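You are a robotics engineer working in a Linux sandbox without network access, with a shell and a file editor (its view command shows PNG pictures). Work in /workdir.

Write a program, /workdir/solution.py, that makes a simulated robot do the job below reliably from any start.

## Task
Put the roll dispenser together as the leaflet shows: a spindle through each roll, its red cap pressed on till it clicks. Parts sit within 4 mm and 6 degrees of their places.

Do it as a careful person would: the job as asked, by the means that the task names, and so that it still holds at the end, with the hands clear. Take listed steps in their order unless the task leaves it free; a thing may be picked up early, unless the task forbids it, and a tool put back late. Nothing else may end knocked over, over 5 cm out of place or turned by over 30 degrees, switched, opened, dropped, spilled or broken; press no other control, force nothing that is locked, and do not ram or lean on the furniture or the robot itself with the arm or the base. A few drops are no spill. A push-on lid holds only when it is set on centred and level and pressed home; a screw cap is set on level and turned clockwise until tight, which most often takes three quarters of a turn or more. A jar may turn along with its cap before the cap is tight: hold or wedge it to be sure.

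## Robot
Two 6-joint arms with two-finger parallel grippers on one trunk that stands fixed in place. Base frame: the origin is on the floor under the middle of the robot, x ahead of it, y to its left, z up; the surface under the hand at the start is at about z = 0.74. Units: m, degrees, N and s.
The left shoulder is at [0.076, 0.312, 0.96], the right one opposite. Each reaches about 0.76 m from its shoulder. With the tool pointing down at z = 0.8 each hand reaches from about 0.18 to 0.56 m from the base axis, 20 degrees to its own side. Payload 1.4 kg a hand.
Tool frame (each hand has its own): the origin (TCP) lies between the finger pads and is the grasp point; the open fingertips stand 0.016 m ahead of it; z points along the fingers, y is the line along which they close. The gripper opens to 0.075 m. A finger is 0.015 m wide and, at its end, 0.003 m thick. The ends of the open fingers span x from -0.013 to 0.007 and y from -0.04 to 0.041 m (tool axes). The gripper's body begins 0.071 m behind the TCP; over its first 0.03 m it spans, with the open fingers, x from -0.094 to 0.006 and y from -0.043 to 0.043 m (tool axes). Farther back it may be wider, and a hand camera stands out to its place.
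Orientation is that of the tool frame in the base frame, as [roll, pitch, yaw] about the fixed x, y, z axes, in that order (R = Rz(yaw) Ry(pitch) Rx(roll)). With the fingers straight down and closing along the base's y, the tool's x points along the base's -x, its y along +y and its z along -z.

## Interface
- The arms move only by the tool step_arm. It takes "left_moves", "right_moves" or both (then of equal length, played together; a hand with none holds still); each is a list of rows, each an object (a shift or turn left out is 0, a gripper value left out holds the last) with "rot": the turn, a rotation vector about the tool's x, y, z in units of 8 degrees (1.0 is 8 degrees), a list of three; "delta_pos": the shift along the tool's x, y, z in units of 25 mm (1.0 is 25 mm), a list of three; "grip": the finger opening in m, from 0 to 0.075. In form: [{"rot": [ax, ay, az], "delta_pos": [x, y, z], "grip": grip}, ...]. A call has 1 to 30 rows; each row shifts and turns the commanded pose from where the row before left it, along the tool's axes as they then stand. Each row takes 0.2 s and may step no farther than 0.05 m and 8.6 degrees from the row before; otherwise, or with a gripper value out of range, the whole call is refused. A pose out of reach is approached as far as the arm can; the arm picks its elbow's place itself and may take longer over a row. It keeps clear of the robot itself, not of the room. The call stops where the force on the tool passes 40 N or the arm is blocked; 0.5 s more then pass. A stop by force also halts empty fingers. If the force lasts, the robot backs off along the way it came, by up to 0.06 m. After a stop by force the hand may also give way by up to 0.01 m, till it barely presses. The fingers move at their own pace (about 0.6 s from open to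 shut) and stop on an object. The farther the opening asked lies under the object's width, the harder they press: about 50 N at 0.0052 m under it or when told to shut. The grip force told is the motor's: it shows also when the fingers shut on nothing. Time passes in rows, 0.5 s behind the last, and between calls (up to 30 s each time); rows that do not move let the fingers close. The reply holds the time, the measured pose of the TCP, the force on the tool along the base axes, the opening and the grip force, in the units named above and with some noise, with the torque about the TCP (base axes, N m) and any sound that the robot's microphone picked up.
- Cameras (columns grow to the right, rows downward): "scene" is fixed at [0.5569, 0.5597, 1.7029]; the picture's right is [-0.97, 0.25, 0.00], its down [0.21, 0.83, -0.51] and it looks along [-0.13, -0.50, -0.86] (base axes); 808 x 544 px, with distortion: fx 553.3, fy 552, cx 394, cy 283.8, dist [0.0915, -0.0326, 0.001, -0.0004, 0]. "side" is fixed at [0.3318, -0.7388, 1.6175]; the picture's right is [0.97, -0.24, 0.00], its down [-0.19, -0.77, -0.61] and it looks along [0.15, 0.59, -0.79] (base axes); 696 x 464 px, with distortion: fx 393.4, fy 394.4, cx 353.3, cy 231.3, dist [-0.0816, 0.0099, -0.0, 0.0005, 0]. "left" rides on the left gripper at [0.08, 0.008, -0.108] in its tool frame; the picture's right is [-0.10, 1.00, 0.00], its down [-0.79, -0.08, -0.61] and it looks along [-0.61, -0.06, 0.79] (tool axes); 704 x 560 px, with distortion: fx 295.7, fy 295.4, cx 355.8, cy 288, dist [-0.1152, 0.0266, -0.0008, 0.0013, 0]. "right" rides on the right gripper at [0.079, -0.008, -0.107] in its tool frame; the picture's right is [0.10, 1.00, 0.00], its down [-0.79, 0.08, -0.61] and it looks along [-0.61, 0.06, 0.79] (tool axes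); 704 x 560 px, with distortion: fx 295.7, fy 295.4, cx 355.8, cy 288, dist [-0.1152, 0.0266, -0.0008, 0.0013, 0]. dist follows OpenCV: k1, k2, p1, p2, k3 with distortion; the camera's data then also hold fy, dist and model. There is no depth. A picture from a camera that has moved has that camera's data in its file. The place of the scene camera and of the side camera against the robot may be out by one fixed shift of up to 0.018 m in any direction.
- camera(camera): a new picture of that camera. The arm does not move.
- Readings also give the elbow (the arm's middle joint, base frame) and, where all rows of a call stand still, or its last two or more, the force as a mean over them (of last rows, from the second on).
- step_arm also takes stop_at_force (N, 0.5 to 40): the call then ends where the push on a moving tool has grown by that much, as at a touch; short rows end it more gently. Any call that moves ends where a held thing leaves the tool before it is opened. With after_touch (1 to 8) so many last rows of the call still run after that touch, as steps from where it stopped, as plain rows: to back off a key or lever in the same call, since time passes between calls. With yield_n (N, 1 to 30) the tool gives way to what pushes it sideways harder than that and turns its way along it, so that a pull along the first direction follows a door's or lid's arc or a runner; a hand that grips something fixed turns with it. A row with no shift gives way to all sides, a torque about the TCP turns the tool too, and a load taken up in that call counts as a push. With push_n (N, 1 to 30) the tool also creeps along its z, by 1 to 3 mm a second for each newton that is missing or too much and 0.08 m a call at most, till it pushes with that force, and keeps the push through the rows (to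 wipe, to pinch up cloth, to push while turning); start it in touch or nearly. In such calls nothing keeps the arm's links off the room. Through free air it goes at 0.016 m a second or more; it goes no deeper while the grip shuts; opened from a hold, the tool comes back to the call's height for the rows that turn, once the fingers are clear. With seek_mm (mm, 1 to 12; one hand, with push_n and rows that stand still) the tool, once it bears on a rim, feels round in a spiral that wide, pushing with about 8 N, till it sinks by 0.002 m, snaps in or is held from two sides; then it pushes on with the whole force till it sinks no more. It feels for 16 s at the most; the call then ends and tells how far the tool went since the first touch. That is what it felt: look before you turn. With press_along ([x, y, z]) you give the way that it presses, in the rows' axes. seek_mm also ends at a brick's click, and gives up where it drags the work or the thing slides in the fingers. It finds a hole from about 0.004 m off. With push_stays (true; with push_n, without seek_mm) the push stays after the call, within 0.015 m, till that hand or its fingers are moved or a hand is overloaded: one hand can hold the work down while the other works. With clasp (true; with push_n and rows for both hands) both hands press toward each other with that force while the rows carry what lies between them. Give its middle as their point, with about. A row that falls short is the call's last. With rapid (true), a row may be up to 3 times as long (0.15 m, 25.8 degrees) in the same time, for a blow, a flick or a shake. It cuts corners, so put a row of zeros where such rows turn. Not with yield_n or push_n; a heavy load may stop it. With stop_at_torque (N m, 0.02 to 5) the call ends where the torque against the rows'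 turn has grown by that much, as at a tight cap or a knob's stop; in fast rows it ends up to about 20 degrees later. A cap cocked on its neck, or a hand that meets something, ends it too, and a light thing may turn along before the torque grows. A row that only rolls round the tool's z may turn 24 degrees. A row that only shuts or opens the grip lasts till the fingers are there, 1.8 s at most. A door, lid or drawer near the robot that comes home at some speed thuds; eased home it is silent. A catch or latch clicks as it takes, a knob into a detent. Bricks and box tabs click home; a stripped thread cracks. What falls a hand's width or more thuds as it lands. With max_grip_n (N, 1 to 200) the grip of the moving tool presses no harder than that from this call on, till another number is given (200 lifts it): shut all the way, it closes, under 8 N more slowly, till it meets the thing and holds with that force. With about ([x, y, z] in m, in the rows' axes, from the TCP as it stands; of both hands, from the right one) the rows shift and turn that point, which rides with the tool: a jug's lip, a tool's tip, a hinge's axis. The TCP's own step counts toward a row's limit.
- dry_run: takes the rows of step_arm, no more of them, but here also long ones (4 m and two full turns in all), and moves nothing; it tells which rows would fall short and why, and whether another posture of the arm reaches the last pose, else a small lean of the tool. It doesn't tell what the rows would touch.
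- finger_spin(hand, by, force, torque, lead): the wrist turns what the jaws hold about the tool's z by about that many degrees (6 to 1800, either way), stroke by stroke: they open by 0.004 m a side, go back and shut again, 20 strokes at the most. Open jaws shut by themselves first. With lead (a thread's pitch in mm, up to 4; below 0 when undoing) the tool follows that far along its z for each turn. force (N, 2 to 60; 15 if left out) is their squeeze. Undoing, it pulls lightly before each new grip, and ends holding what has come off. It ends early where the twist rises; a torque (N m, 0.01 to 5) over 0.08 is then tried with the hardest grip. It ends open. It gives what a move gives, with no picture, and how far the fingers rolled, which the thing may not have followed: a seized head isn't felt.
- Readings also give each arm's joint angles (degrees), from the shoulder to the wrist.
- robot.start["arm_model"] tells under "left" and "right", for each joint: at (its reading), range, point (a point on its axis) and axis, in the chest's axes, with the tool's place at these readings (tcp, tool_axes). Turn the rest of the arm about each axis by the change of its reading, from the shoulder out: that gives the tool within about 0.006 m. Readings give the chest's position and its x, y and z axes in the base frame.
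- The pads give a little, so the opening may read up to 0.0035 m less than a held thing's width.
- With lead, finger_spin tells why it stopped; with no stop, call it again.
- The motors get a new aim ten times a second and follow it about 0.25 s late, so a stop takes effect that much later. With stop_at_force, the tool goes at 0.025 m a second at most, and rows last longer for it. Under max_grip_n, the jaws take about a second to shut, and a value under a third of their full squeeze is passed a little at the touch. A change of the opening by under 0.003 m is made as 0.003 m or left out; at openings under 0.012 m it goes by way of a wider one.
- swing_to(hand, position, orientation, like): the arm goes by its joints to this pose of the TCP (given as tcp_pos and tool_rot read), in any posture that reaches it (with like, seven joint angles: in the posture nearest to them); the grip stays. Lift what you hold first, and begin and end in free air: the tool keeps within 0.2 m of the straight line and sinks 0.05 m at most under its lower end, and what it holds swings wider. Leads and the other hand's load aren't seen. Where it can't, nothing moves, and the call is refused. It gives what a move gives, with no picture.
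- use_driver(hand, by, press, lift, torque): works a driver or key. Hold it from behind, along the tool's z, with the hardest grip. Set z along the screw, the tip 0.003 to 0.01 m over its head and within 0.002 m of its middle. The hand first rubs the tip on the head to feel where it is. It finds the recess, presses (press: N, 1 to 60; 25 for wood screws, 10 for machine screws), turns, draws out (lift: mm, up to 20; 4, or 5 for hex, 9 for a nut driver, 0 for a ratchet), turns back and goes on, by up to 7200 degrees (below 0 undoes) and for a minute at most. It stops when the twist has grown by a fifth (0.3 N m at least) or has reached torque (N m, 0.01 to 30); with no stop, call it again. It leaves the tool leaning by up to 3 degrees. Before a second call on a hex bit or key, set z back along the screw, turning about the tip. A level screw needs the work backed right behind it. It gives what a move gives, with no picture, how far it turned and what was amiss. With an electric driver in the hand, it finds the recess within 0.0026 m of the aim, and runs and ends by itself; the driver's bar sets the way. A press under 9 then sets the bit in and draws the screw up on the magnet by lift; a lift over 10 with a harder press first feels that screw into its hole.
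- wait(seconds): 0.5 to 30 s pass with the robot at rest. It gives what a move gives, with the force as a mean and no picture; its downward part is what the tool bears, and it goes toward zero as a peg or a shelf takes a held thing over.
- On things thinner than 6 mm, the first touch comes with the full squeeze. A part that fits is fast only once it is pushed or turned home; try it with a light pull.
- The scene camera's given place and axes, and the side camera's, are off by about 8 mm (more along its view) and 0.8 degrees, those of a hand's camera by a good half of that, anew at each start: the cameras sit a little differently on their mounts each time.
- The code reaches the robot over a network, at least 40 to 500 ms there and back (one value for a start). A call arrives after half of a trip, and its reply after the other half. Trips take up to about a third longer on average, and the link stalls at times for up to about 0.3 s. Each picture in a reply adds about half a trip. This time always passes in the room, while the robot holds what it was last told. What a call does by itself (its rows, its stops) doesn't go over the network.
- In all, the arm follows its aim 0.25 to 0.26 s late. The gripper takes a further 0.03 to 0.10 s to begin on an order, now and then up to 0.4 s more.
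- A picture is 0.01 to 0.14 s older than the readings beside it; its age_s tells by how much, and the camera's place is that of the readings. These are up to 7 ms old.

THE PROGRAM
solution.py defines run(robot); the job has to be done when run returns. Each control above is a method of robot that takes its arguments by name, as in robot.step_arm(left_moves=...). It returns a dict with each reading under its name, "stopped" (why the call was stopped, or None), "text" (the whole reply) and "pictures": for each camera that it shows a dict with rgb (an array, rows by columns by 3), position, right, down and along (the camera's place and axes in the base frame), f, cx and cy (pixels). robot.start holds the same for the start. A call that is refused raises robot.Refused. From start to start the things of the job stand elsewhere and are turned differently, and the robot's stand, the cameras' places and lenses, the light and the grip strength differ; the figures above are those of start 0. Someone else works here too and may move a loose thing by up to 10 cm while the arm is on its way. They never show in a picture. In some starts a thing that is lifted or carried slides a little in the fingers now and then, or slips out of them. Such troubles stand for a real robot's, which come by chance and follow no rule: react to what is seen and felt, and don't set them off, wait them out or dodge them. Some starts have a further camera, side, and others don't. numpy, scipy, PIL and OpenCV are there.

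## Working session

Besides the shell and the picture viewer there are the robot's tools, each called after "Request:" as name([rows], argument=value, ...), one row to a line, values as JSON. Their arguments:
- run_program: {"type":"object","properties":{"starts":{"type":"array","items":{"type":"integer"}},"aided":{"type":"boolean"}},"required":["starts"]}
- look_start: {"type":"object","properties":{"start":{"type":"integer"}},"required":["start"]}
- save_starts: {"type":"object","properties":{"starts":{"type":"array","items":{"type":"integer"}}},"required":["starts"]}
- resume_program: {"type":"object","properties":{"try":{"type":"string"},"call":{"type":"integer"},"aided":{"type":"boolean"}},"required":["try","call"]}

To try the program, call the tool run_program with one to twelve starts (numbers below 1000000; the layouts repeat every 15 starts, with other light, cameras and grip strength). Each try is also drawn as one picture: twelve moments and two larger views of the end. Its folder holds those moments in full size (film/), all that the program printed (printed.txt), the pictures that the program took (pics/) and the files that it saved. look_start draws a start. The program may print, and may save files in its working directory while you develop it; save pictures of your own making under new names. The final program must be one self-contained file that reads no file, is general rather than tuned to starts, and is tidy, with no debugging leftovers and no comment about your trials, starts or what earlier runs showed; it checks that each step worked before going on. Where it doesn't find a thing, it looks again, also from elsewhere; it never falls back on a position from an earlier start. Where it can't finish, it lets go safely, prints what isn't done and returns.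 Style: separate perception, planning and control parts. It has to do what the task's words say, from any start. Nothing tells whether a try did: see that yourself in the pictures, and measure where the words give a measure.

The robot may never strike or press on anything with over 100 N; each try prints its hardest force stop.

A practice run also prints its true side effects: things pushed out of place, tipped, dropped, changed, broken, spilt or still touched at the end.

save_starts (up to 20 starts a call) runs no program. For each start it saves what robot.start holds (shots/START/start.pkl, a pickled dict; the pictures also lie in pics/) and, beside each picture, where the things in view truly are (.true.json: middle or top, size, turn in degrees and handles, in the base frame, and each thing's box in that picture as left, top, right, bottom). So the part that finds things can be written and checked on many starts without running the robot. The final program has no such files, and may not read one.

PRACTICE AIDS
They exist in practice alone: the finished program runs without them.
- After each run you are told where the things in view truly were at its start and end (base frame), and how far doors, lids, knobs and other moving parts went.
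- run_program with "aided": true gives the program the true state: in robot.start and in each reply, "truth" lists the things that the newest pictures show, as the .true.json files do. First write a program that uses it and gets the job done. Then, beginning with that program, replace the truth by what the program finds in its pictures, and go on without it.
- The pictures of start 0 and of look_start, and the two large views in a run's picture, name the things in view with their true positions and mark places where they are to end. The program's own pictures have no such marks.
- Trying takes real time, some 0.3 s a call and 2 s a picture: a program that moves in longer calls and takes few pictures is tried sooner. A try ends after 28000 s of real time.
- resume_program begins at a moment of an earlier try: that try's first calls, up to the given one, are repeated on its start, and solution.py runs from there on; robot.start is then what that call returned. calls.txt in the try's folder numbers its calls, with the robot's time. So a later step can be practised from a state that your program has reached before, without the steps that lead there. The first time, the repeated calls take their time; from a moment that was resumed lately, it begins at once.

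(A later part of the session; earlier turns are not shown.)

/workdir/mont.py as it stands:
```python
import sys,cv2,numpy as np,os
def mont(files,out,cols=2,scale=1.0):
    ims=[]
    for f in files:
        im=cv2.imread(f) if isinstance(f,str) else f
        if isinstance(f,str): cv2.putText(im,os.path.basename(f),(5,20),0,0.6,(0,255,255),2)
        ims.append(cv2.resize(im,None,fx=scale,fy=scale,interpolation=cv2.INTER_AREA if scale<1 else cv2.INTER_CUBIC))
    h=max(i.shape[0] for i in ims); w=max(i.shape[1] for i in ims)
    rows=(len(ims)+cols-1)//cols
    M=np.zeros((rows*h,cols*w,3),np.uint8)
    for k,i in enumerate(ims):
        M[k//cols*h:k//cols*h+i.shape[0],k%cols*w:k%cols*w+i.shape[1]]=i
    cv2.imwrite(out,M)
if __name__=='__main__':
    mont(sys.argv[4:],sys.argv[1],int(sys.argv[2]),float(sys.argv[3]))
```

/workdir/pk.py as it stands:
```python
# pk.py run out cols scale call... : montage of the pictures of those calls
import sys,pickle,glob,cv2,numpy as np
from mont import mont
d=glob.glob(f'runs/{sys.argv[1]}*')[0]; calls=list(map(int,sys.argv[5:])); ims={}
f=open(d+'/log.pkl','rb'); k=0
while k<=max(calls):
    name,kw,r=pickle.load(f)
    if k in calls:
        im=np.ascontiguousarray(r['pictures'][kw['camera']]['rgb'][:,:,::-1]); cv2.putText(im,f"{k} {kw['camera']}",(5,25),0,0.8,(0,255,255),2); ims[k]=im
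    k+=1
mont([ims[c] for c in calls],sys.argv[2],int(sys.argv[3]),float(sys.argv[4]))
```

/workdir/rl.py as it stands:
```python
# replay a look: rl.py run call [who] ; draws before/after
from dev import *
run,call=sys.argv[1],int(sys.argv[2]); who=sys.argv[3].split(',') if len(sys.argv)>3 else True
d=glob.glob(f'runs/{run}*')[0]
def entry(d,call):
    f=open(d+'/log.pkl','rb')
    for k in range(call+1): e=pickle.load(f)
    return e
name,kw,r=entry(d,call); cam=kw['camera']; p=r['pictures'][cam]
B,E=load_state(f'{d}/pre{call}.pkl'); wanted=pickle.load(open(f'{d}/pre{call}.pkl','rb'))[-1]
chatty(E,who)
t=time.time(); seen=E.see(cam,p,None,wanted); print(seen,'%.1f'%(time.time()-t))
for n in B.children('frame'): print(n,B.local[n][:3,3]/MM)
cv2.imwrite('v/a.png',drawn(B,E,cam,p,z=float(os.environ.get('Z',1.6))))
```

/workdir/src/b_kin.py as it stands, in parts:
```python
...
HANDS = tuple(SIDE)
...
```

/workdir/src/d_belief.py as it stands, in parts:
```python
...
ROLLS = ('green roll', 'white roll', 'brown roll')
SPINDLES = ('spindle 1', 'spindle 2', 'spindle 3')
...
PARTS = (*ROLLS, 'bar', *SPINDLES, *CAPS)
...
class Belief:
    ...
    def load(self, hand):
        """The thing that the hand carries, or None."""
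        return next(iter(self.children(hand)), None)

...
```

View /workdir/v/a.png

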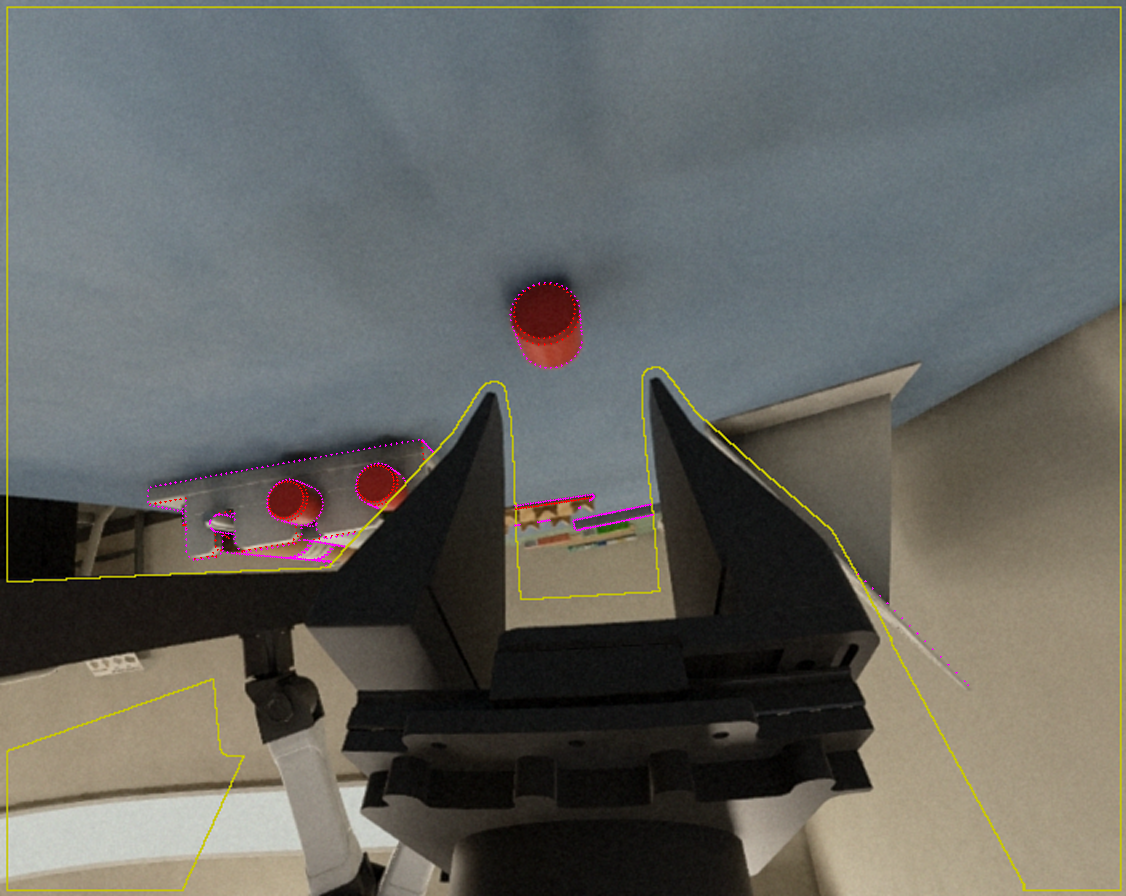

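```bash
cd /workdir; cat > t57.py <<'E'
import re,glob,collections
C=collections.Counter(); L=[]
for d in sorted(glob.glob('runs/01[4-9]*')+glob.glob('runs/020*')):
    if 'start80' in d: continue
    try: lines=open(d+'/trace.txt').read().split('\n')
    except Exception: continue
    step=''
    for l in lines:
        if l.startswith('===='): step=l.split()[1].split('(')[0]
        m=re.match(r'(\d+) LOOK (left|right) by (\w+) ([\d.]+)s (.*)',l)
        if not m: continue
        seen=set(re.findall(r'(\w+):[-\d(]',m[5])); by=m[3]; key=(by,step)
        C[key,'n']+=1
        if by in('press_cap','fit_bar','line_up','push_home') and 'frame' not in seen: C[key,'noframe']+=1; L.append((d[5:],m[1],by,step,sorted(seen)))
        if 'MISSED' in l and by not in('line_up',): C[key,'missed']+=1; L.append((d[5:],m[1],by,step,re.findall(r"MISSED', '([\w ]+)",l),len(seen)))
for k in sorted({k for k,_ in C}): print(k,C[k,'n'],C[k,'noframe'],C[k,'missed'])
for x in L: print(*x)
E
python3 t57.py | cut -c1-150; ls runs; du -sh runs; df -h /workdir | tail -1
```

```text
('approach', 'adjust') 48 0 0
('approach', 'fit_bar') 30 0 0
('approach', 'fit_cap') 132 0 4
('approach', 'fit_spindle') 63 0 0
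('approach', 'place_frame') 60 0 0
('approach', 'seat_roll') 138 0 11
('confirm', 'adjust') 45 0 1
('confirm', 'fit_bar') 16 0 2
('confirm', 'fit_cap') 53 0 0
('confirm', 'fit_spindle') 54 0 4
('confirm', 'place_frame') 30 0 0
('confirm', 'seat_roll') 64 0 2
('fit_bar', 'fit_bar') 37 0 0
('hook', 'fit_cap') 10 0 0
('lay_down', 'fit_bar') 15 0 0
('lay_down', 'fit_cap') 34 0 0
('lay_down', 'fit_spindle') 10 0 0
('lay_down', 'place_frame') 32 0 0
('lay_down', 'seat_roll') 14 0 0
('line_up', 'fit_bar') 21 0 0
('line_up', 'fit_spindle') 145 0 0
('line_up', 'seat_roll') 74 1 0
('look_at', 'fit_bar') 5 0 5
('look_at', 'fit_cap') 19 0 1
('look_at', 'fit_spindle') 1 0 0
('look_at', 'inspect') 16 0 0
('look_at', 'look_for_fallen') 35 0 18
('look_at', 'place_frame') 5 0 4
('look_at', 'seat_roll') 28 0 22
('press_cap', 'fit_cap') 57 1 0
('push_home', 'fit_spindle') 3 0 0
('survey', '') 112 0 0
('survey', 'fit_bar') 20 0 0
('survey', 'look_for_fallen') 24 0 0
('survey', 'seat_roll') 4 0 0
015_start38 227 confirm fit_spindle ['spindle 3'] 6
015_start42 254 confirm adjust ['spindle 1'] 5
015_start42 374 look_at fit_bar ['bar'] 5
015_start42 395 look_at fit_bar ['bar'] 5
015_start42 416 look_at fit_bar ['bar'] 5
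015_start42 437 look_at fit_bar ['bar'] 5
015_start42 458 look_at fit_bar ['bar'] 5
015_start44 341 press_cap fit_cap ['c1', 'c2', 'c3', 'green']
016_start45 61 approach seat_roll ['green roll'] 4
016_start45 65 approach seat_roll ['green roll'] 4
016_start45 68 approach seat_roll ['green roll'] 4
016_start45 119 look_at seat_roll ['brown roll'] 4
016_start45 169 look_at seat_roll ['spindle 3'] 2
016_start45 238 approach seat_roll ['bar'] 2
016_start45 253 look_at seat_roll ['bar'] 6
016_start47 49 look_at place_frame ['green roll'] 3
016_start47 64 look_at place_frame ['white roll'] 2
016_start47 98 approach seat_roll ['spindle 3'] 2
016_start47 115 look_at seat_roll ['spindle 3'] 5
016_start47 183 look_at seat_roll ['bar'] 7
016_start51 59 look_at place_frame ['green roll'] 7
016_start51 76 confirm seat_roll ['white roll'] 1
016_start51 100 line_up seat_roll ['bar', 'brown']
016_start51 156 look_at seat_roll ['spindle 2'] 4
016_start51 193 look_at seat_roll ['cap 2'] 2
016_start51 197 approach seat_roll ['cap 2'] 3
016_start51 226 look_at seat_roll ['cap 3'] 4
016_start51 243 look_at seat_roll ['bar'] 4
016_start52 93 look_at seat_roll ['white roll'] 3
016_start52 110 look_at seat_roll ['brown roll'] 2
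016_start52 162 look_at seat_roll ['spindle 3'] 3
016_start52 211 look_at seat_roll ['bar'] 3
016_start54 47 look_at place_frame ['green roll'] 5
016_start54 96 approach seat_roll ['brown roll'] 2
016_start54 99 approach seat_roll ['brown roll'] 2
016_start54 162 look_at seat_roll ['spindle 3'] 5
016_start54 213 look_at seat_roll ['bar'] 6
016_start58 73 look_at seat_roll ['white roll'] 3
016_start58 88 look_at seat_roll ['brown roll'] 2
016_start58 90 approach seat_roll ['spindle 1'] 3
016_start58 105 look_at seat_roll ['spindle 1'] 6
016_start58 128 look_at seat_roll ['spindle 2'] 4
016_start58 143 look_at seat_roll ['spindle 3'] 4
016_start58 204 approach seat_roll ['bar'] 2
016_start58 207 approach seat_roll ['bar'] 2
018_start64 374 confirm fit_bar ['bar'] 5
018_start68 151 confirm fit_spindle ['spindle 1'] 4
018_start68 209 confirm fit_spindle ['spindle 3'] 5
018_start68 219 approach fit_cap ['spindle 3'] 7
019_start78 128 look_at look_for_fallen ['spindle 3'] 4
019_start78 130 look_at look_for_fallen ['spindle 3'] 5
019_start78 132 look_at look_for_fallen ['spindle 3'] 5
019_start78 153 look_at look_for_fallen ['spindle 3'] 4
019_start78 155 look_at look_for_fallen ['spindle 3'] 5
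019_start78 157 look_at look_for_fallen ['spindle 3'] 5
019_start78 178 look_at look_for_fallen ['spindle 3'] 4
019_start78 180 look_at look_for_fallen ['spindle 3'] 5
019_start78 182 look_at look_for_fallen ['spindle 3'] 5
019_start78 203 look_at look_for_fallen ['spindle 3'] 4
019_start78 205 look_at look_for_fallen ['spindle 3'] 5
019_start78 207 look_at look_for_fallen ['spindle 3'] 5
019_start78 228 look_at look_for_fallen ['spindle 3'] 4
019_start78 230 look_at look_for_fallen ['spindle 3'] 5
019_start78 232 look_at look_for_fallen ['spindle 3'] 5
019_start78 253 look_at look_for_fallen ['spindle 3'] 4
019_start78 255 look_at look_for_fallen ['spindle 3'] 5
019_start78 257 look_at look_for_fallen ['spindle 3'] 5
019_start86 274 approach fit_cap ['spindle 3'] 8
020_start81 254 confirm fit_spindle ['spindle 1'] 7
020_start81 338 approach fit_cap ['spindle 1'] 6
020_start81 342 look_at fit_cap ['spindle 1'] 7
020_start81 344 approach fit_cap ['spindle 1'] 5
020_start85 99 confirm seat_roll ['brown roll'] 3
020_start85 103 look_at seat_roll ['brown roll'] 8
020_start85 120 look_at seat_roll ['brown roll'] 3
020_start87 366 confirm fit_bar ['bar'] 4
002_start4
003_start4
004_start2
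005_start7
006_start7
007_start7
008_start13
009_start13
010_start13
010_start7
011_start15
011_start16
011_start17
011_start18
011_start19
011_start20
011_start23
011_start25
012_start30
012_start32
012_start33
012_start35
012_start36
012_start40
013_start32
014_start32
015_start31
015_start38
015_start41
015_start42
015_start44
015_start55
016_start45
016_start47
016_start51
016_start52
016_start54
016_start58
017_start31
018_start61
018_start64
018_start67
018_start68
018_start69
018_start73
019_start72
019_start75
019_start78
019_start86
020_start77
020_start80
020_start81
020_start85
020_start87
020_start89
6.9G	runs
/dev/vda        252G  8.8G   73G  11% /
```

```bash
cd /workdir; grep -n "====\|TROUBLE" runs/020_start85/trace.txt | head -20; awk '/seat_roll\(2/{f=1} f' runs/020_start85/trace.txt | head -90 | cut -c1-220
```

```text
17:==== place_frame() after call 16 t49
18:==== place_frame() after call 16 t49
35:==== seat_roll(0,) after call 33 t84
54:==== seat_roll(1,) after call 51 t111
87:==== seat_roll(2,) after call 83 t163
108:==== adjust('white roll', 1) after call 103 t196
122:==== seat_roll(2,) after call 116 t212
139:TROUBLE Trouble('the brown roll is nowhere to be seen') ['attempt', 'method', 'seat_roll', 'fetch', 'take', 'approach', 'need', 'find']
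145:==== look_for_fallen('brown roll',) after call 137 t249
150:==== seat_roll(2,) after call 141 t256
159:TROUBLE Trouble('the left hand has no clear way') ['attempt', 'method', 'seat_roll', 'line_up', 'go']
172:==== seat_roll(2,) after call 161 t298
190:==== fit_spindle() after call 178 t324
220:==== adjust('brown roll', 2) after call 207 t365
233:==== fit_spindle() after call 219 t385
268:==== fit_spindle() after call 253 t434
321:==== adjust('green roll', 0) after call 305 t508
333:==== fit_cap() after call 316 t528
371:==== fit_cap() after call 347 t577
425:==== fit_cap() after call 395 t648
==== seat_roll(2,) after call 83 t163
  84 t167 approach>go>travel L n9 at[513 550 837] F[-4 -2  0] w57.8 lead[ 0  1 -2  1  0 -1] push0   
85 LOOK left by approach 1.1s frame:1,1,0/0 white:0,0,-1/0 brown:0,3,0/1 c1:0,5,-1/-1
  86 t169 take>close_in>line L n3 at[514 549 799] F[2 2 0] w57.8 lead[ 0  0  1 -1  0  0] push0   
  87 t170 take>close_in>line L n3 at[514 551 770] F[-5 -2  0] w57.8 lead[0 0 0 0 0 0] push0   
  88 t172 take>close_in>grip L n1 at[513 550 768] F[-1  1  0] w43.9 lead[0 0 0 0 0 0] push0   
  89 t174 fetch>lift>line L n5 at[512 550 825] F[ 1  0 -3] w43.9 lead[ 0 -1  0  0  0  0] push0 on frame [-121.2  167.4   78.7] [-299.6  143.9   78.7]  
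  90 t179 line_up>go>travel L n23 at[310 347 836] F[ 1  0 -2] w43.9 lead[-1 -1  1 -1  0  1] push0 on frame [-93.4 -42.3  89.8] [ 86.5 -43.9  90.3]  
91 LOOK left by line_up 1.5s frame:1,1,0/0 green:1,2,-1/1 white:1,1,-1/0
  92 t182 settle_load>settle>line L n1 at[308 342 834] F[ 2  1 -1] w43.9 lead[-1 -1  1 -1  0  2] push0 on frame [-88.9 -44.6  87.1] [ 91.1 -45.2  87.9]  
  93 t182 settle_load>settle>line L n1 at[310 343 833] F[0 1 0] w43.9 lead[-1 -1  1  0  0  1] push0 on frame [-89.3 -43.8  87.3] [ 90.7 -43.2  86.6]  
  94 t184 method>seat_roll>line L n3 at[309 344 809] F[ 1 -2  2] w43.9 lead[-1  0  1 -1  0  1] push0 on frame [-90.4 -44.9  62.9] [ 89.6 -43.6  62.4]  
  95 t185 method>seat_roll>line L n2 at[309 343 791] F[0 0 2] w43.9 lead[-1  0  0 -1  0  1] push0 on frame [-89.8 -44.1  45.1] [ 90.2 -44.1  44.3]  
  96 t186 method>seat_roll>line L n2 at[309 342 785] F[-2  1 17] w43.9 lead[-1  0  1 -2  0  1] push0 on frame [-88.6 -44.5  38.1] [ 91.4 -44.8  39.8]  
  97 t187 leave>let_go>grip L n1 at[310 343 782] F[-2  0  2] w52.7 lead[-1  0  1 -1  0  1] push0   
  98 t188 let_go>back_off>line L n5 at[309 348 846] F[ 0 -1 -1] w52.7 lead[-1 -1  0  0  0  1] push0   
99 LOOK left by confirm 1.6s frame:1,1,0/0 green:1,2,-1/1 white:1,2,-1/0 ['MISSED', 'brown roll']
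100 LOOK scene by <genexpr> 1.9s frame:1,1,0/0 bar:8,0,0/0 s2:3,-1,1/1 s3:4,-2,-1/0 c1:0,5,-1/0 c2:-2,5,0/0 c3:-3,3,0/1 ['MISSED', 'brown roll']
101 LOOK side by <genexpr> 1.6s frame:1,1,0/0 green:1,2,-1/1 white:1,1,-1/0 bar:8,0,0/1 s2:3,-1,1/1 s3:4,-2,-1/0 c1:0,5,-1/-1 c2:-2,5,0/0 c3:-3,3,0/1 ['MISSED', 'brown roll']
  102 t196 look_at>go>travel L n6 at[259 282 910] F[ 3 -1  1] w74.8 lead[-1  0  0  0  1  1] push0   
103 LOOK left by look_at 1.8s frame:1,1,0/0 rest:(395,1,740/-105) green:1,1,-1/1 white:1,1,-1/0 s1:3,-1,1/0 s2:3,0,1/1 s3:4,0,0/0 c1:0,5,-1/-1 ['MISSED', 'brown roll']
==== adjust('white roll', 1) after call 103 t196
  104 t199 approach>go>travel L n6 at[367 348 851] F[-2 -1  1] w52.7 lead[ 0  0  0  0 -1  1] push0   
105 LOOK left by approach 1.8s frame:1,1,0/0 green:1,2,-1/1 white:1,1,-1/0 ['LOST', 'brown roll']
  106 t203 take>close_in>line L n3 at[370 341 812] F[-1  1  1] w52.7 lead[ 0  0  0  0 -1  0] push0   
  107 t203 close_in>settle>line L n1 at[369 343 813] F[ 0 -1  0] w52.7 lead[ 0  0  0  0 -1  0] push0   
  108 t204 take>close_in>line L n3 at[369 345 786] F[0 0 1] w52.7 lead[ 0  1  0  0 -1  0] push0   
  109 t205 close_in>settle>line L n1 at[369 345 784] F[ 2 -1  6] w52.7 lead[ 0  1  0  0 -1  0] push0   
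  110 t207 take>close_in>grip L n1 at[368 345 783] F[ 0 -1  3] w43.9 lead[ 0  1  0  0 -1  0] push0   
  111 t208 method>adjust>line L n1 at[369 342 783] F[-2  1  2] w43.9 lead[ 0  0  0  0 -1  0] push0 on frame [-89.6  16.1  35. ] [90.4 15.7 34.2]  
  112 t208 adjust>settle>line L n1 at[368 343 783] F[2 1 2] w43.9 lead[ 0  0  0  0 -1  0] push0 on frame [-91.3  15.3  35.1] [88.7 15.4 34.7]  
  113 t209 adjust>settle>line L n1 at[368 342 783] F[-2 -1  0] w43.9 lead[ 0  0  0  0 -1  1] push0 on frame [-89.7  15.4  35.2] [90.3 15.  34.8]  
  114 t210 leave>let_go>grip L n1 at[369 342 784] F[-1 -1  1] w52.7 lead[ 0  0  0  0 -1  1] push0   
  115 t212 let_go>back_off>line L n5 at[369 343 849] F[ 0 -2 -1] w52.7 lead[0 0 0 0 0 0] push0   
116 LOOK left by confirm 1.3s frame:1,1,0/0 green:1,2,-1/1 white:1,1,-1/0
==== seat_roll(2,) after call 116 t212
117 LOOK scene by <genexpr> 1.5s frame:1,1,0/0 white:2,1,-1/0 bar:8,1,0/0 s3:4,0,0/0 c1:0,5,-1/-1 c2:-1,5,0/0 c3:-3,3,0/1 ['MISSED', 'brown roll']
118 LOOK side by <genexpr> 1.7s frame:1,0,0/0 white:2,1,-1/0 bar:8,1,0/1 s3:4,0,0/1 c1:0,5,-1/-1 c2:-1,5,0/0 c3:-3,3,0/1 ['MISSED', 'brown roll']
  119 t218 look_at>go>travel L n6 at[329 398 858] F[-1 -2  0] w74.8 lead[ 0  0  1  0 -1  0] push0   
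120 LOOK left by look_at 2.0s frame:1,0,0/0 green:1,1,-1/1 white:2,0,-1/0 ['MISSED', 'brown roll']
  121 t224 park>retire>travel L n16 at[272 420 970] F[1 1 0] w74.8 lead[ 1  0  0  0  0 -1] push0   
122 LOOK scene by look_from_afar 1.9s frame:1,1,0/0 bar:8,1,0/1 s3:4,0,0/1 c1:0,5,-1/-1 c2:-1,5,0/0 c3:-3,3,0/1
123 LOOK side by look_from_afar 1.6s frame:1,1,0/0 bar:8,1,0/1 s2:3,0,1/1 s3:4,0,0/1 c1:0,5,-1/-1 c2:-1,5,0/0 c3:-3,3,0/1
  124 t229 survey>go>travel R n3 at[ 359 -361  952] F[1 0 0] w75.1 lead[ 0  0  1 -1  0  0] push0   
125 LOOK right by survey 1.1s rest:(395,1,740/-104) bar:8,2,0/1 s1:3,-1,1/1 s2:4,0,0/1 s3:4,0,0/0
  126 t233 survey>go>travel R n7 at[ 398 -121  930] F[-1  0  0] w75.1 lead[ 0  0  0  0  0 -1] push0   
127 LOOK right by survey 1.4s rest:4,0,0/1 bar:7,2,0/1 s2:4,0,0/1 s3:5,2,0/1
  128 t235 survey>go>travel L n3 at[358 360 952] F[ 1 -1  0] w74.8 lead[ 0  0  0 -1 -1  0] push0   
129 LOOK left by survey 2.1s frame:1,1,0/0 rest:4,0,0/1 green:1,1,-1/1 white:2,1,-1/0 bar:8,2,0/1 s1:3,-1,1/1 s3:5,1,0/1 c1:0,6,-1/-1 c2:-2,5,0/0 c3:-3,3,0/1
  130 t240 park>retire>travel R n9 at[ 272 -420  971] F[2 0 0] w75.1 lead[0 0 1 0 0 0] push0   
  131 t242 survey>go>travel L n7 at[398 120 931] F[0 0 0] w74.8 lead[0 0 0 0 0 1] push0   
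132 LOOK left by survey 2.1s frame:1,1,1/0 rest:5,0,0/0 green:1,1,-1/1 white:2,1,-1/0 bar:7,1,0/0 s1:3,-1,1/1 s2:4,0,1/1 s3:5,0,0/0 c1:0,5,-1/-1
TROUBLE Trouble('the brown roll is nowhere to be seen') ['attempt', 'method', 'seat_roll', 'fetch', 'take', 'approach', 'need', 'find']
  133 t245 attempt>empty_hand>exert L n1 at[397 121 930] F[1 0 0] w74.8 lead[0 0 0 0 0 0] push0   
  134 t246 attempt>empty_hand>exert R n1 at[ 272 -420  971] F[2 0 0] w75.1 lead[0 0 1 0 0 0] push0   
  135 t249 park>retire>travel L n10 at[270 419 974] F[3 0 0] w74.8 lead[ 0  0  1 -1  0  0] push0   
136 LOOK scene by take_stock 1.6s frame:1,1,1/0 bar:7,1,0/0 s3:5,0,0/0 c1:0,5,-1/-1 c2:-2,5,0/0 c3:-3,2,0/1
137 LOOK side by take_stock 1.4s frame:1,1,1/0 rest:(396,1,740/-105) green:1,2,-1/1 bar:8,1,0/0 s2:4,0,1/0 s3:5,0,0/0 c1:0,5,-1/-1 c2:-2,5,0/0 c3:-3,2,0/1
==== look_for_fallen('brown roll',) after call 137 t249
138 LOOK scene by look_from_afar 1.6s frame:1,1,1/0 bar:8,1,0/0 s3:5,0,0/0 c1:0,5,-1/-1 c2:-2,5,0/0 c3:-3,3,0/1
139 LOOK side by look_from_afar 1.4s frame:1,1,0/0 rest:(395,1,740/-105) green:1,2,-1/1 bar:8,1,0/0 s2:4,0,0/0 s3:5,0,0/0 c1:0,5,-1/-1 c2:-2,5,0/0 c3:-3,2,0/1
  140 t256 look_at>go>travel L n4 at[296 353 940] F[-2  0  0] w74.8 lead[ 0  1  0  0  0 -1] push0   
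141 LOOK left by look_at 9.6s frame:1,1,1/0 rest:(395,1,740/-105) green:1,1,-1/1 white:2,1,-1/0 brown:0,1,-1/1 s1:3,-1,1/1 s2:4,0,0/1 c1:0,5,-1/-1
==== seat_roll(2,) after call 141 t256
  142 t270 approach>go>travel L n15 at[296 384 873] F[ 1  0 -1] w52.7 lead[0 0 0 0 0 1] push0   
143 LOOK left by approach 1.3s frame:1,1,0/0 green:1,2,-1/1 white:2,1,-1/0 brown:0,1,-1/1 c1:0,6,-1/-1 c3:-3,3,0/1
  144 t272 approach>go>travel L n2 at[310 385 876] F[-2 -1  0] w52.7 lead[0 0 0 0 0 1] push0   
145 LOOK left by approach 1.4s frame:1,1,1/0 green:1,2,-1/1 white:2,1,-1/0 brown:0,1,-1/1 c1:0,6,-1/-1
  146 t275 take>close_in>line L n3 at[309 397 840] F[0 0 0] w52.7 lead[0 0 0 0 0 0] push0   
  147 t277 take>close_in>line L n3 at[310 404 812] F[0 0 1] w52.7 lead[ 0  0  0  0 -1  0] push0   
  148 t278 take>close_in>grip L n1 at[310 403 812] F[1 1 0] w43.5 lead[ 0  0  0  0 -1  0] push0   
  149 t280 fetch>lift>line L n5 at[308 402 870] F[ 0  1 -2] w43.5 lead[ 0  0  0  0 -1  0] push0 on frame [ 23.7 -46.7  95.7] [-148.2  -44.6  149.1]  
TROUBLE Trouble('the left hand has no clear way') ['attempt', 'method', 'seat_roll', 'line_up', 'go']
  150 t283 attempt>empty_hand>exert L n1 at[308 402 870] F[ 0  1 -2] w43.5 lead[ 0  0  0  0 -1  0] push0 on frame [ 23.7 -46.6  95.8] [-148.2  -44.5  149.2]  
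  151 t287 lay_down>go>travel L n13 at[374 571 823] F[ 1  0 -1] w43.5 lead[ 0  0  1  0 -1  0] push0 on frame [-227.5  -72.1   74.1] [-231.1  107.9   75. ]  
152 LOOK left by lay_down 1.4s frame:1,1,0/0 green:1,1,-1/1 white:1,0,0/0 brown:0,2,0/1 c2:-2,5,0/0 c3:-3,2,0/1
  153 t290 empty_hand>lay_down>line L n3 at[370 570 784] F[1 0 0] w43.5 lead[ 0  0  1 -1  0  0] push0 on frame [-227.1  -76.4   35.8] [-230.4  103.6   36.7]  
  154 t291 empty_hand>lay_down>line L n3 at[368 569 769] F[1 0 5] w43.9 lead[ 0  0  1 -1  0  0] push0 on frame [-226.3  -77.9   21.3] [-228.6  102.1   21.3]  
  155 t292 lay_down>let_go>grip L n1 at[368 567 768] F[0 1 1] w57.5 lead[0 0 0 0 0 0] push0   
  156 t293 let_go>back_off>line L n5 at[368 566 834] F[ 0  0 -1] w57.5 lead[0 0 0 0 0 0] push0   
157 LOOK left by lay_down 1.6s frame:1,1,1/0 green:1,0,-1/1 white:1,0,0/0 brown:-1,1,0/1 c2:-2,5,0/0 c3:-3,2,0/1
  158 t296 attempt>empty_hand>exert R n1 at[ 272 -420  971] F[ 0 -1  0] w75.1 lead[0 0 1 0 0 0] push0   
  159 t298 park>retire>travel L n7 at[272 421 968] F[2 1 1] w57.5 lead[0 0 0 1 0 1] push0   
160 LOOK scene by take_stock 1.6s frame:1,1,1/0 brown:-1,1,0/1 bar:8,1,0/1 s3:4,0,0/0 c1:0,5,-1/-1 c2:-2,5,0/0 c3:-3,2,0/1
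161 LOOK side by take_stock 1.3s frame:1,1,1/0 green:1,0,-1/1 white:2,0,0/0 brown:-1,1,0/1 bar:8,1,0/1 s2:4,0,0/1 s3:4,0,0/0 c1:0,6,-1/-1 c2:-2,5,0/0 c3:-3,2,0/1
==== seat_roll(2,) after call 161 t298
  162 t303 approach>go>travel L n7 at[367 569 837] F[-4 -3  0] w57.5 lead[ 0  1 -1  0  0  0] push0   
163 LOOK left by approach 1.6s frame:1,1,1/0 green:1,0,-1/1 white:1,0,0/0 brown:-1,1,0/1 c2:-2,5,0/0 c3:-3,2,0/1
  164 t306 take>close_in>line L n3 at[371 570 800] F[ 0 -1  1] w57.5 lead[0 0 0 0 0 0] push0   
  165 t307 take>close_in>line L n3 at[368 568 771] F[0 0 1] w57.5 lead[0 0 0 0 0 0] push0   
```

```bash
cd /workdir; python3 pk.py 020_start85 v/m.png 2 0.8 85 91 99 103; python3 rl.py 020_start85 91 "brown roll" | cut -c1-160
```

```text
    brown roll left sd2.4 155 m0.41 c0.26 e-5 sh0.63 surp 5.4 [310.73 350.33 832.7 ] -91
    brown roll left sd2.4 159 m0.45 c0.25 e7 sh0.65 surp 8.3 [308.96 351.2  832.31] -91
    brown roll left sd8.9 169 m0.43 c0.32 e-13 sh0.73 surp 83.4 [309.05 347.56 827.85] -92
{'frame', 'leaflet', 'white roll', 'green roll'} 1.5
green roll [-1.37 75.39 35.13]
white roll [-1.97 15.53 35.13]
```

View /workdir/v/m.png

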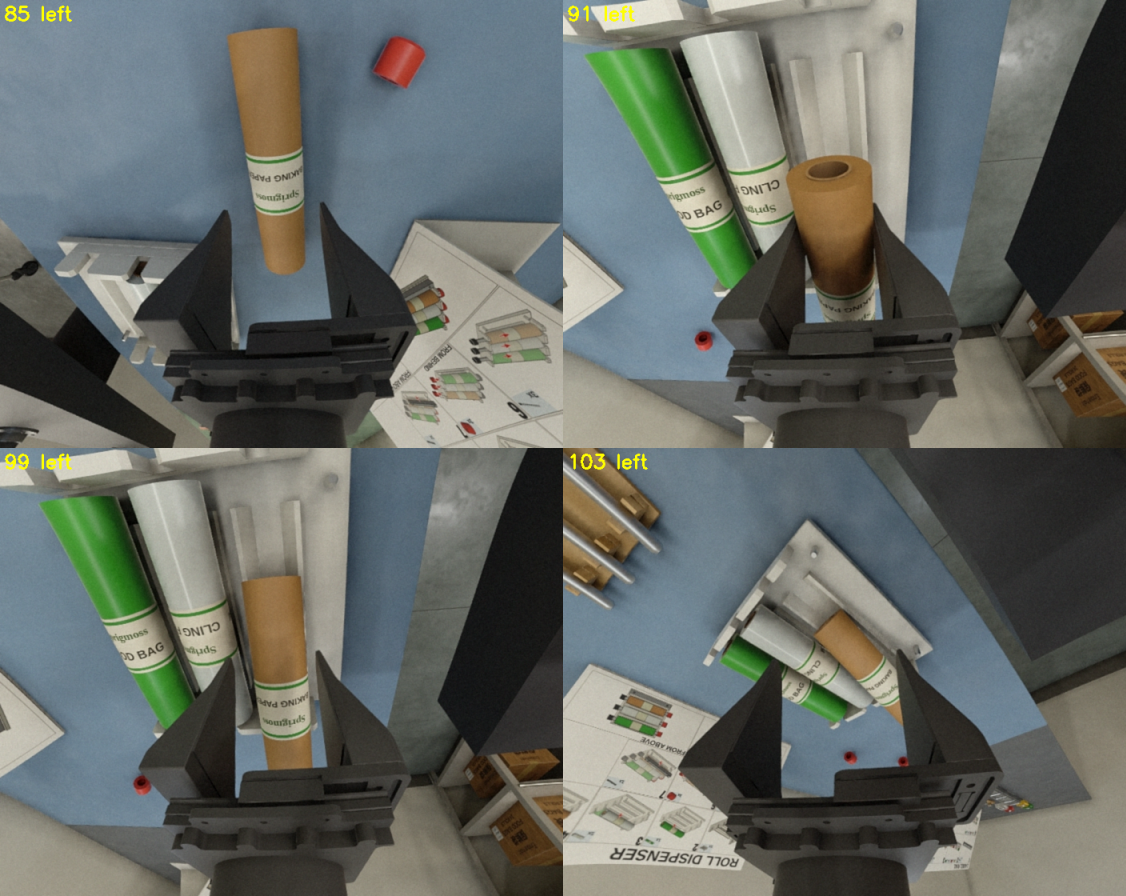

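```bash
cd /workdir; cat > t58.py <<'E'
from dev import *
import re,collections
C=collections.Counter()
sh=lambda n:n.replace('spindle ','s').replace(' roll','').replace('ap ','')
for d in sorted(glob.glob('runs/01[5-9]*')+glob.glob('runs/020*')):
    for l in open(d+'/trace.txt'):
        m=re.match(r'(\d+) LOOK (left|right) by (\w+) ([\d.]+)s (.*)',l)
        if not m or m[3] not in ('line_up','press_cap','fit_bar','lay_down','push_home'): continue
        b=pickle.load(open(f'{d}/pre{m[1]}.pkl','rb'))[0]; seen=set(re.findall(r'(\w+):[-\d(]',m[5]))
        for n,p in b['parent'].items():
            if p in HANDS and n in PARTS and (p==m[2] or n in SPINDLES):
                if n in SPINDLES and p==m[2]: continue
                k=(m[3],n.split()[-1] if n in ROLLS else n.split()[0]); C[k,'n']+=1
                if sh(n) not in seen: C[k,'no']+=1; print(d[5:],m[1],m[3],n)
for k in sorted({k for k,_ in C}): print(k,C[k,'n'],C[k,'no'])
E
python3 t58.py; grep -n "====\|TROUBLE" runs/020_start87/trace.txt | head -8; sed -n 14,45p runs/020_start87/trace.txt | cut -c1-250
```

```text
015_start42 154 line_up spindle 3
015_start44 235 line_up spindle 3
015_start55 282 lay_down cap 1
015_start55 333 lay_down cap 2
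015_start55 380 lay_down bar
016_start45 25 lay_down green roll
016_start45 77 line_up green roll
016_start52 67 line_up green roll
30:TROUBLE Trouble('the bar is nowhere to be seen') ['attempt', 'begin', 'need', 'find']
31:==== place_frame() after call 29 t77
32:==== place_frame() after call 29 t77
53:==== seat_roll(0,) after call 49 t125
72:==== seat_roll(1,) after call 67 t158
92:==== seat_roll(2,) after call 86 t195
112:==== fit_spindle() after call 105 t226
143:==== adjust('brown roll', 2) after call 135 t276
  14 t48 park>retire>travel L n10 at[276 420 970] F[2 2 1] w75.0 lead[ 0 -1  1  0  0  0] push0   
15 LOOK scene by look_from_afar 1.3s frame:-7,-9,0/-1 rest:-11,-8,0/-1 green:-4,-5,0/-1 white:-1,-9,0/-1 brown:-2,-4,0/-1 s1:-11,-9,1/-1 s2:-10,-11,1/0 s3:-12,-10,0/-1 c1:1,-6,0/-1 c2:1,-6,0/0 c3:-1,-5,0/-1
16 LOOK side by look_from_afar 1.9s frame:-7,-9,0/-1 rest:-11,-8,0/0 white:-1,-9,0/-1 brown:-2,-4,0/-1 s1:-11,-9,1/-1 s2:-11,-11,1/0 s3:-12,-9,0/0 c1:1,-6,0/-1 c2:0,-6,0/0 c3:-2,-4,0/-1
17 LOOK scene by <genexpr> 1.4s frame:-7,-9,0/-1 rest:-11,-8,0/-1 green:-4,-5,0/-1 white:-1,-9,0/-1 brown:-2,-4,0/-1 s1:-11,-9,1/-1 s2:-11,-11,1/-1 s3:-11,-10,0/0 c1:1,-6,0/-1 c2:0,-6,0/0 c3:-2,-4,0/-1 ['MISSED', 'bar']
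18 LOOK side by <genexpr> 2.0s frame:-7,-9,0/-1 rest:-11,-8,0/0 white:-1,-9,0/-1 brown:-2,-4,0/-1 s1:-12,-10,1/-1 s2:-11,-11,1/0 s3:-11,-10,0/0 c1:1,-6,0/-1 c2:0,-6,0/0 c3:-1,-4,0/-1 ['MISSED', 'bar']
19 LOOK scene by look_from_afar 1.6s frame:-7,-9,0/-1 rest:-11,-9,0/-1 green:-4,-5,0/-1 white:-1,-9,0/-1 brown:-2,-4,0/-1 s1:-12,-10,1/-1 s2:-11,-11,0/-1 s3:-11,-10,0/0 c1:1,-6,0/-1 c2:0,-6,0/0 c3:-1,-4,0/-1
20 LOOK side by look_from_afar 1.9s frame:-7,-9,0/-1 rest:-11,-9,0/0 white:-1,-9,0/-1 brown:-2,-4,0/-1 s1:-12,-10,1/-1 s2:-11,-11,0/0 s3:-11,-10,0/0 c1:1,-6,0/-1 c2:0,-6,0/0 c3:-1,-4,0/-1
  21 t62 survey>go>travel R n4 at[ 360 -362  950] F[1 0 0] w75.0 lead[0 0 0 0 0 0] push0   
22 LOOK right by survey 1.2s frame:-7,-9,0/-1 rest:-11,-9,0/0 white:-1,-9,0/-1 s1:-12,-9,1/-1 s2:-11,-10,0/0 s3:-12,-10,0/0
  23 t66 survey>go>travel R n7 at[ 398 -120  930] F[-2 -1  0] w75.0 lead[0 0 0 0 0 0] push0   
24 LOOK right by survey 1.1s frame:-7,-9,0/-1 rest:-12,-8,0/-1 white:-1,-9,0/-1 s1:-12,-9,1/-1 s2:-11,-10,0/0 s3:-12,-10,-1/0
  25 t69 survey>go>travel L n3 at[360 360 949] F[-2  0  0] w75.0 lead[0 0 0 0 0 0] push0   
26 LOOK left by survey 3.1s frame:-7,-9,0/-1 rest:-11,-8,0/-1 green:-4,-5,0/-1 white:-1,-9,0/-1 brown:-2,-4,0/-1 s2:-11,-9,0/-1 s3:-11,-10,-1/0 c1:2,-6,0/-1 c2:1,-6,0/0 c3:-1,-4,0/-1
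  27 t75 park>retire>travel R n10 at[ 271 -420  970] F[ 2 -1  1] w75.0 lead[0 0 0 0 0 0] push0   
  28 t77 survey>go>travel L n7 at[401 121 929] F[-1  0  0] w75.0 lead[0 0 0 0 0 1] push0   
29 LOOK left by survey 1.7s frame:-7,-10,0/-1 rest:-11,-9,0/-1 green:-3,-5,0/-1 white:0,-10,0/-1 brown:-2,-4,0/-1 s1:-11,-10,1/-1 s2:-10,-13,0/0 s3:-11,-10,0/-1 c1:2,-6,0/-1 c2:1,-6,0/0 c3:-1,-4,0/-1
TROUBLE Trouble('the bar is nowhere to be seen') ['attempt', 'begin', 'need', 'find']
==== place_frame() after call 29 t77
==== place_frame() after call 29 t77
  30 t89 approach>go>travel L n6 at[552 127 845] F[-2  0  0] w30.2 lead[ 0  0  0  0  0 -1] push0   
31 LOOK left by approach 4.2s frame:-7,-10,0/0 rest:-11,-9,0/0 white:0,-10,0/-1
  32 t98 park>retire>travel L n12 at[270 422 968] F[0 0 0] w30.2 lead[0 0 0 1 0 0] push0   
  33 t101 approach>go>travel R n14 at[ 569 -108  835] F[-4 -2  0] w29.5 lead[ 0  0 -1  0  0  0] push0   
34 LOOK right by approach 2.0s frame:-7,-11,0/0 rest:-11,-8,0/-1 white:0,-9,0/-1 s3:-10,-11,0/-1
  35 t106 take>close_in>line R n3 at[ 591 -110  809] F[-4 -2  1] w29.5 lead[ 0  1 -1  0  0  0] push0   
  36 t107 take>close_in>line R n3 at[ 609 -111  782] F[-6 -2  1] w29.5 lead[0 0 0 0 0 0] push0   
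  37 t108 close_in>settle>line R n1 at[ 604 -111  778] F[-2  0 -1] w29.5 lead[ 0  0  1 -1  0  0] push0   
  38 t109 close_in>settle>line R n1 at[ 603 -112  776] F[ 5  2 -2] w29.5 lead[0 0 0 0 0 0] push0   
  39 t110 close_in>settle>line R n1 at[ 606 -110  783] F[3 1 0] w29.5 lead[0 0 1 0 0 0] push0   
  40 t111 take>close_in>grip R n1 at[ 605 -111  781] F[4 2 0] w7.9 lead[0 0 0 0 0 0] push0   
  41 t113 place_frame>slide_frame>exert R n3 at[ 609 -110  788] F[-8 -3 -8] w8.0 lead[ 0  0  1  0  0 -1] push8   
  42 t118 place_frame>slide_frame>line R n19 at[427 -48 786] F[ 3  2 -9] w8.0 lead[0 1 0 2 2 2] push8   Traceback (most recent call last):
  File "/workdir/t58.py", line 6, in <module>
    for l in open(d+'/trace.txt'):
             ~~~~^^^^^^^^^^^^^^^^
FileNotFoundError: [Errno 2] No such file or directory: 'runs/017_start31/trace.txt'
```

```bash
cd /workdir; sed -i "s/glob.glob('runs\/01\[5-9\]\*')/glob.glob('runs\/01[5689]*')/" t58.py; python3 t58.py | tail -32; grep -n "bar:" runs/020_start87/trace.txt | head -3 | cut -c1-220; python3 pk.py 020_start87 v/m.png 2 0.85 17 18 22 24
```

```text
020_start80 767 press_cap cap 1
020_start80 774 press_cap cap 1
020_start80 786 lay_down cap 1
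020_start80 827 press_cap cap 1
020_start80 834 press_cap cap 1
020_start80 843 press_cap cap 1
020_start80 852 press_cap cap 1
020_start80 859 press_cap cap 1
020_start80 866 press_cap cap 1
020_start80 879 lay_down cap 1
020_start80 906 press_cap cap 1
020_start80 914 press_cap cap 1
020_start80 922 press_cap cap 1
020_start80 931 press_cap cap 1
020_start80 939 press_cap cap 1
020_start80 948 press_cap cap 1
020_start80 959 lay_down cap 1
020_start81 382 line_up bar
020_start85 91 line_up brown roll
020_start85 270 line_up spindle 3
020_start85 356 lay_down cap 1
020_start85 407 lay_down cap 2
020_start87 195 line_up spindle 3
('fit_bar', 'bar') 37 0
('lay_down', 'bar') 8 1
('lay_down', 'cap') 23 10
('lay_down', 'roll') 23 1
('line_up', 'bar') 21 2
('line_up', 'roll') 79 4
('line_up', 'spindle') 152 4
('press_cap', 'cap') 95 34
('push_home', 'spindle') 3 0
374:344 LOOK scene by look_from_afar 1.8s frame:-8,-6,1/-1 rest:-13,-8,0/-1 green:-8,-7,0/-1 white:-8,-6,0/-1 brown:-9,-5,0/-1 bar:-17,-8,0/-1 s1:-8,-5,1/-1 s2:-8,-6,2/-1 s3:-8,-7,0/-1 c1:-7,-4,0/-1 c2:-6,-6,0/-1 c3:-6,-
375:345 LOOK side by look_from_afar 0.9s frame:-8,-6,1/-1 rest:-13,-8,0/-1 green:-8,-6,0/-1 white:-8,-6,0/-1 brown:-9,-5,0/-1 bar:-17,-9,0/-1
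377:347 LOOK right by approach 1.3s frame:-8,-6,1/-1 rest:-13,-8,0/-1 green:-8,-7,0/-1 bar:-17,-9,0/-1 s2:-8,-7,1/-1 s3:-8,-7,0/-1
```

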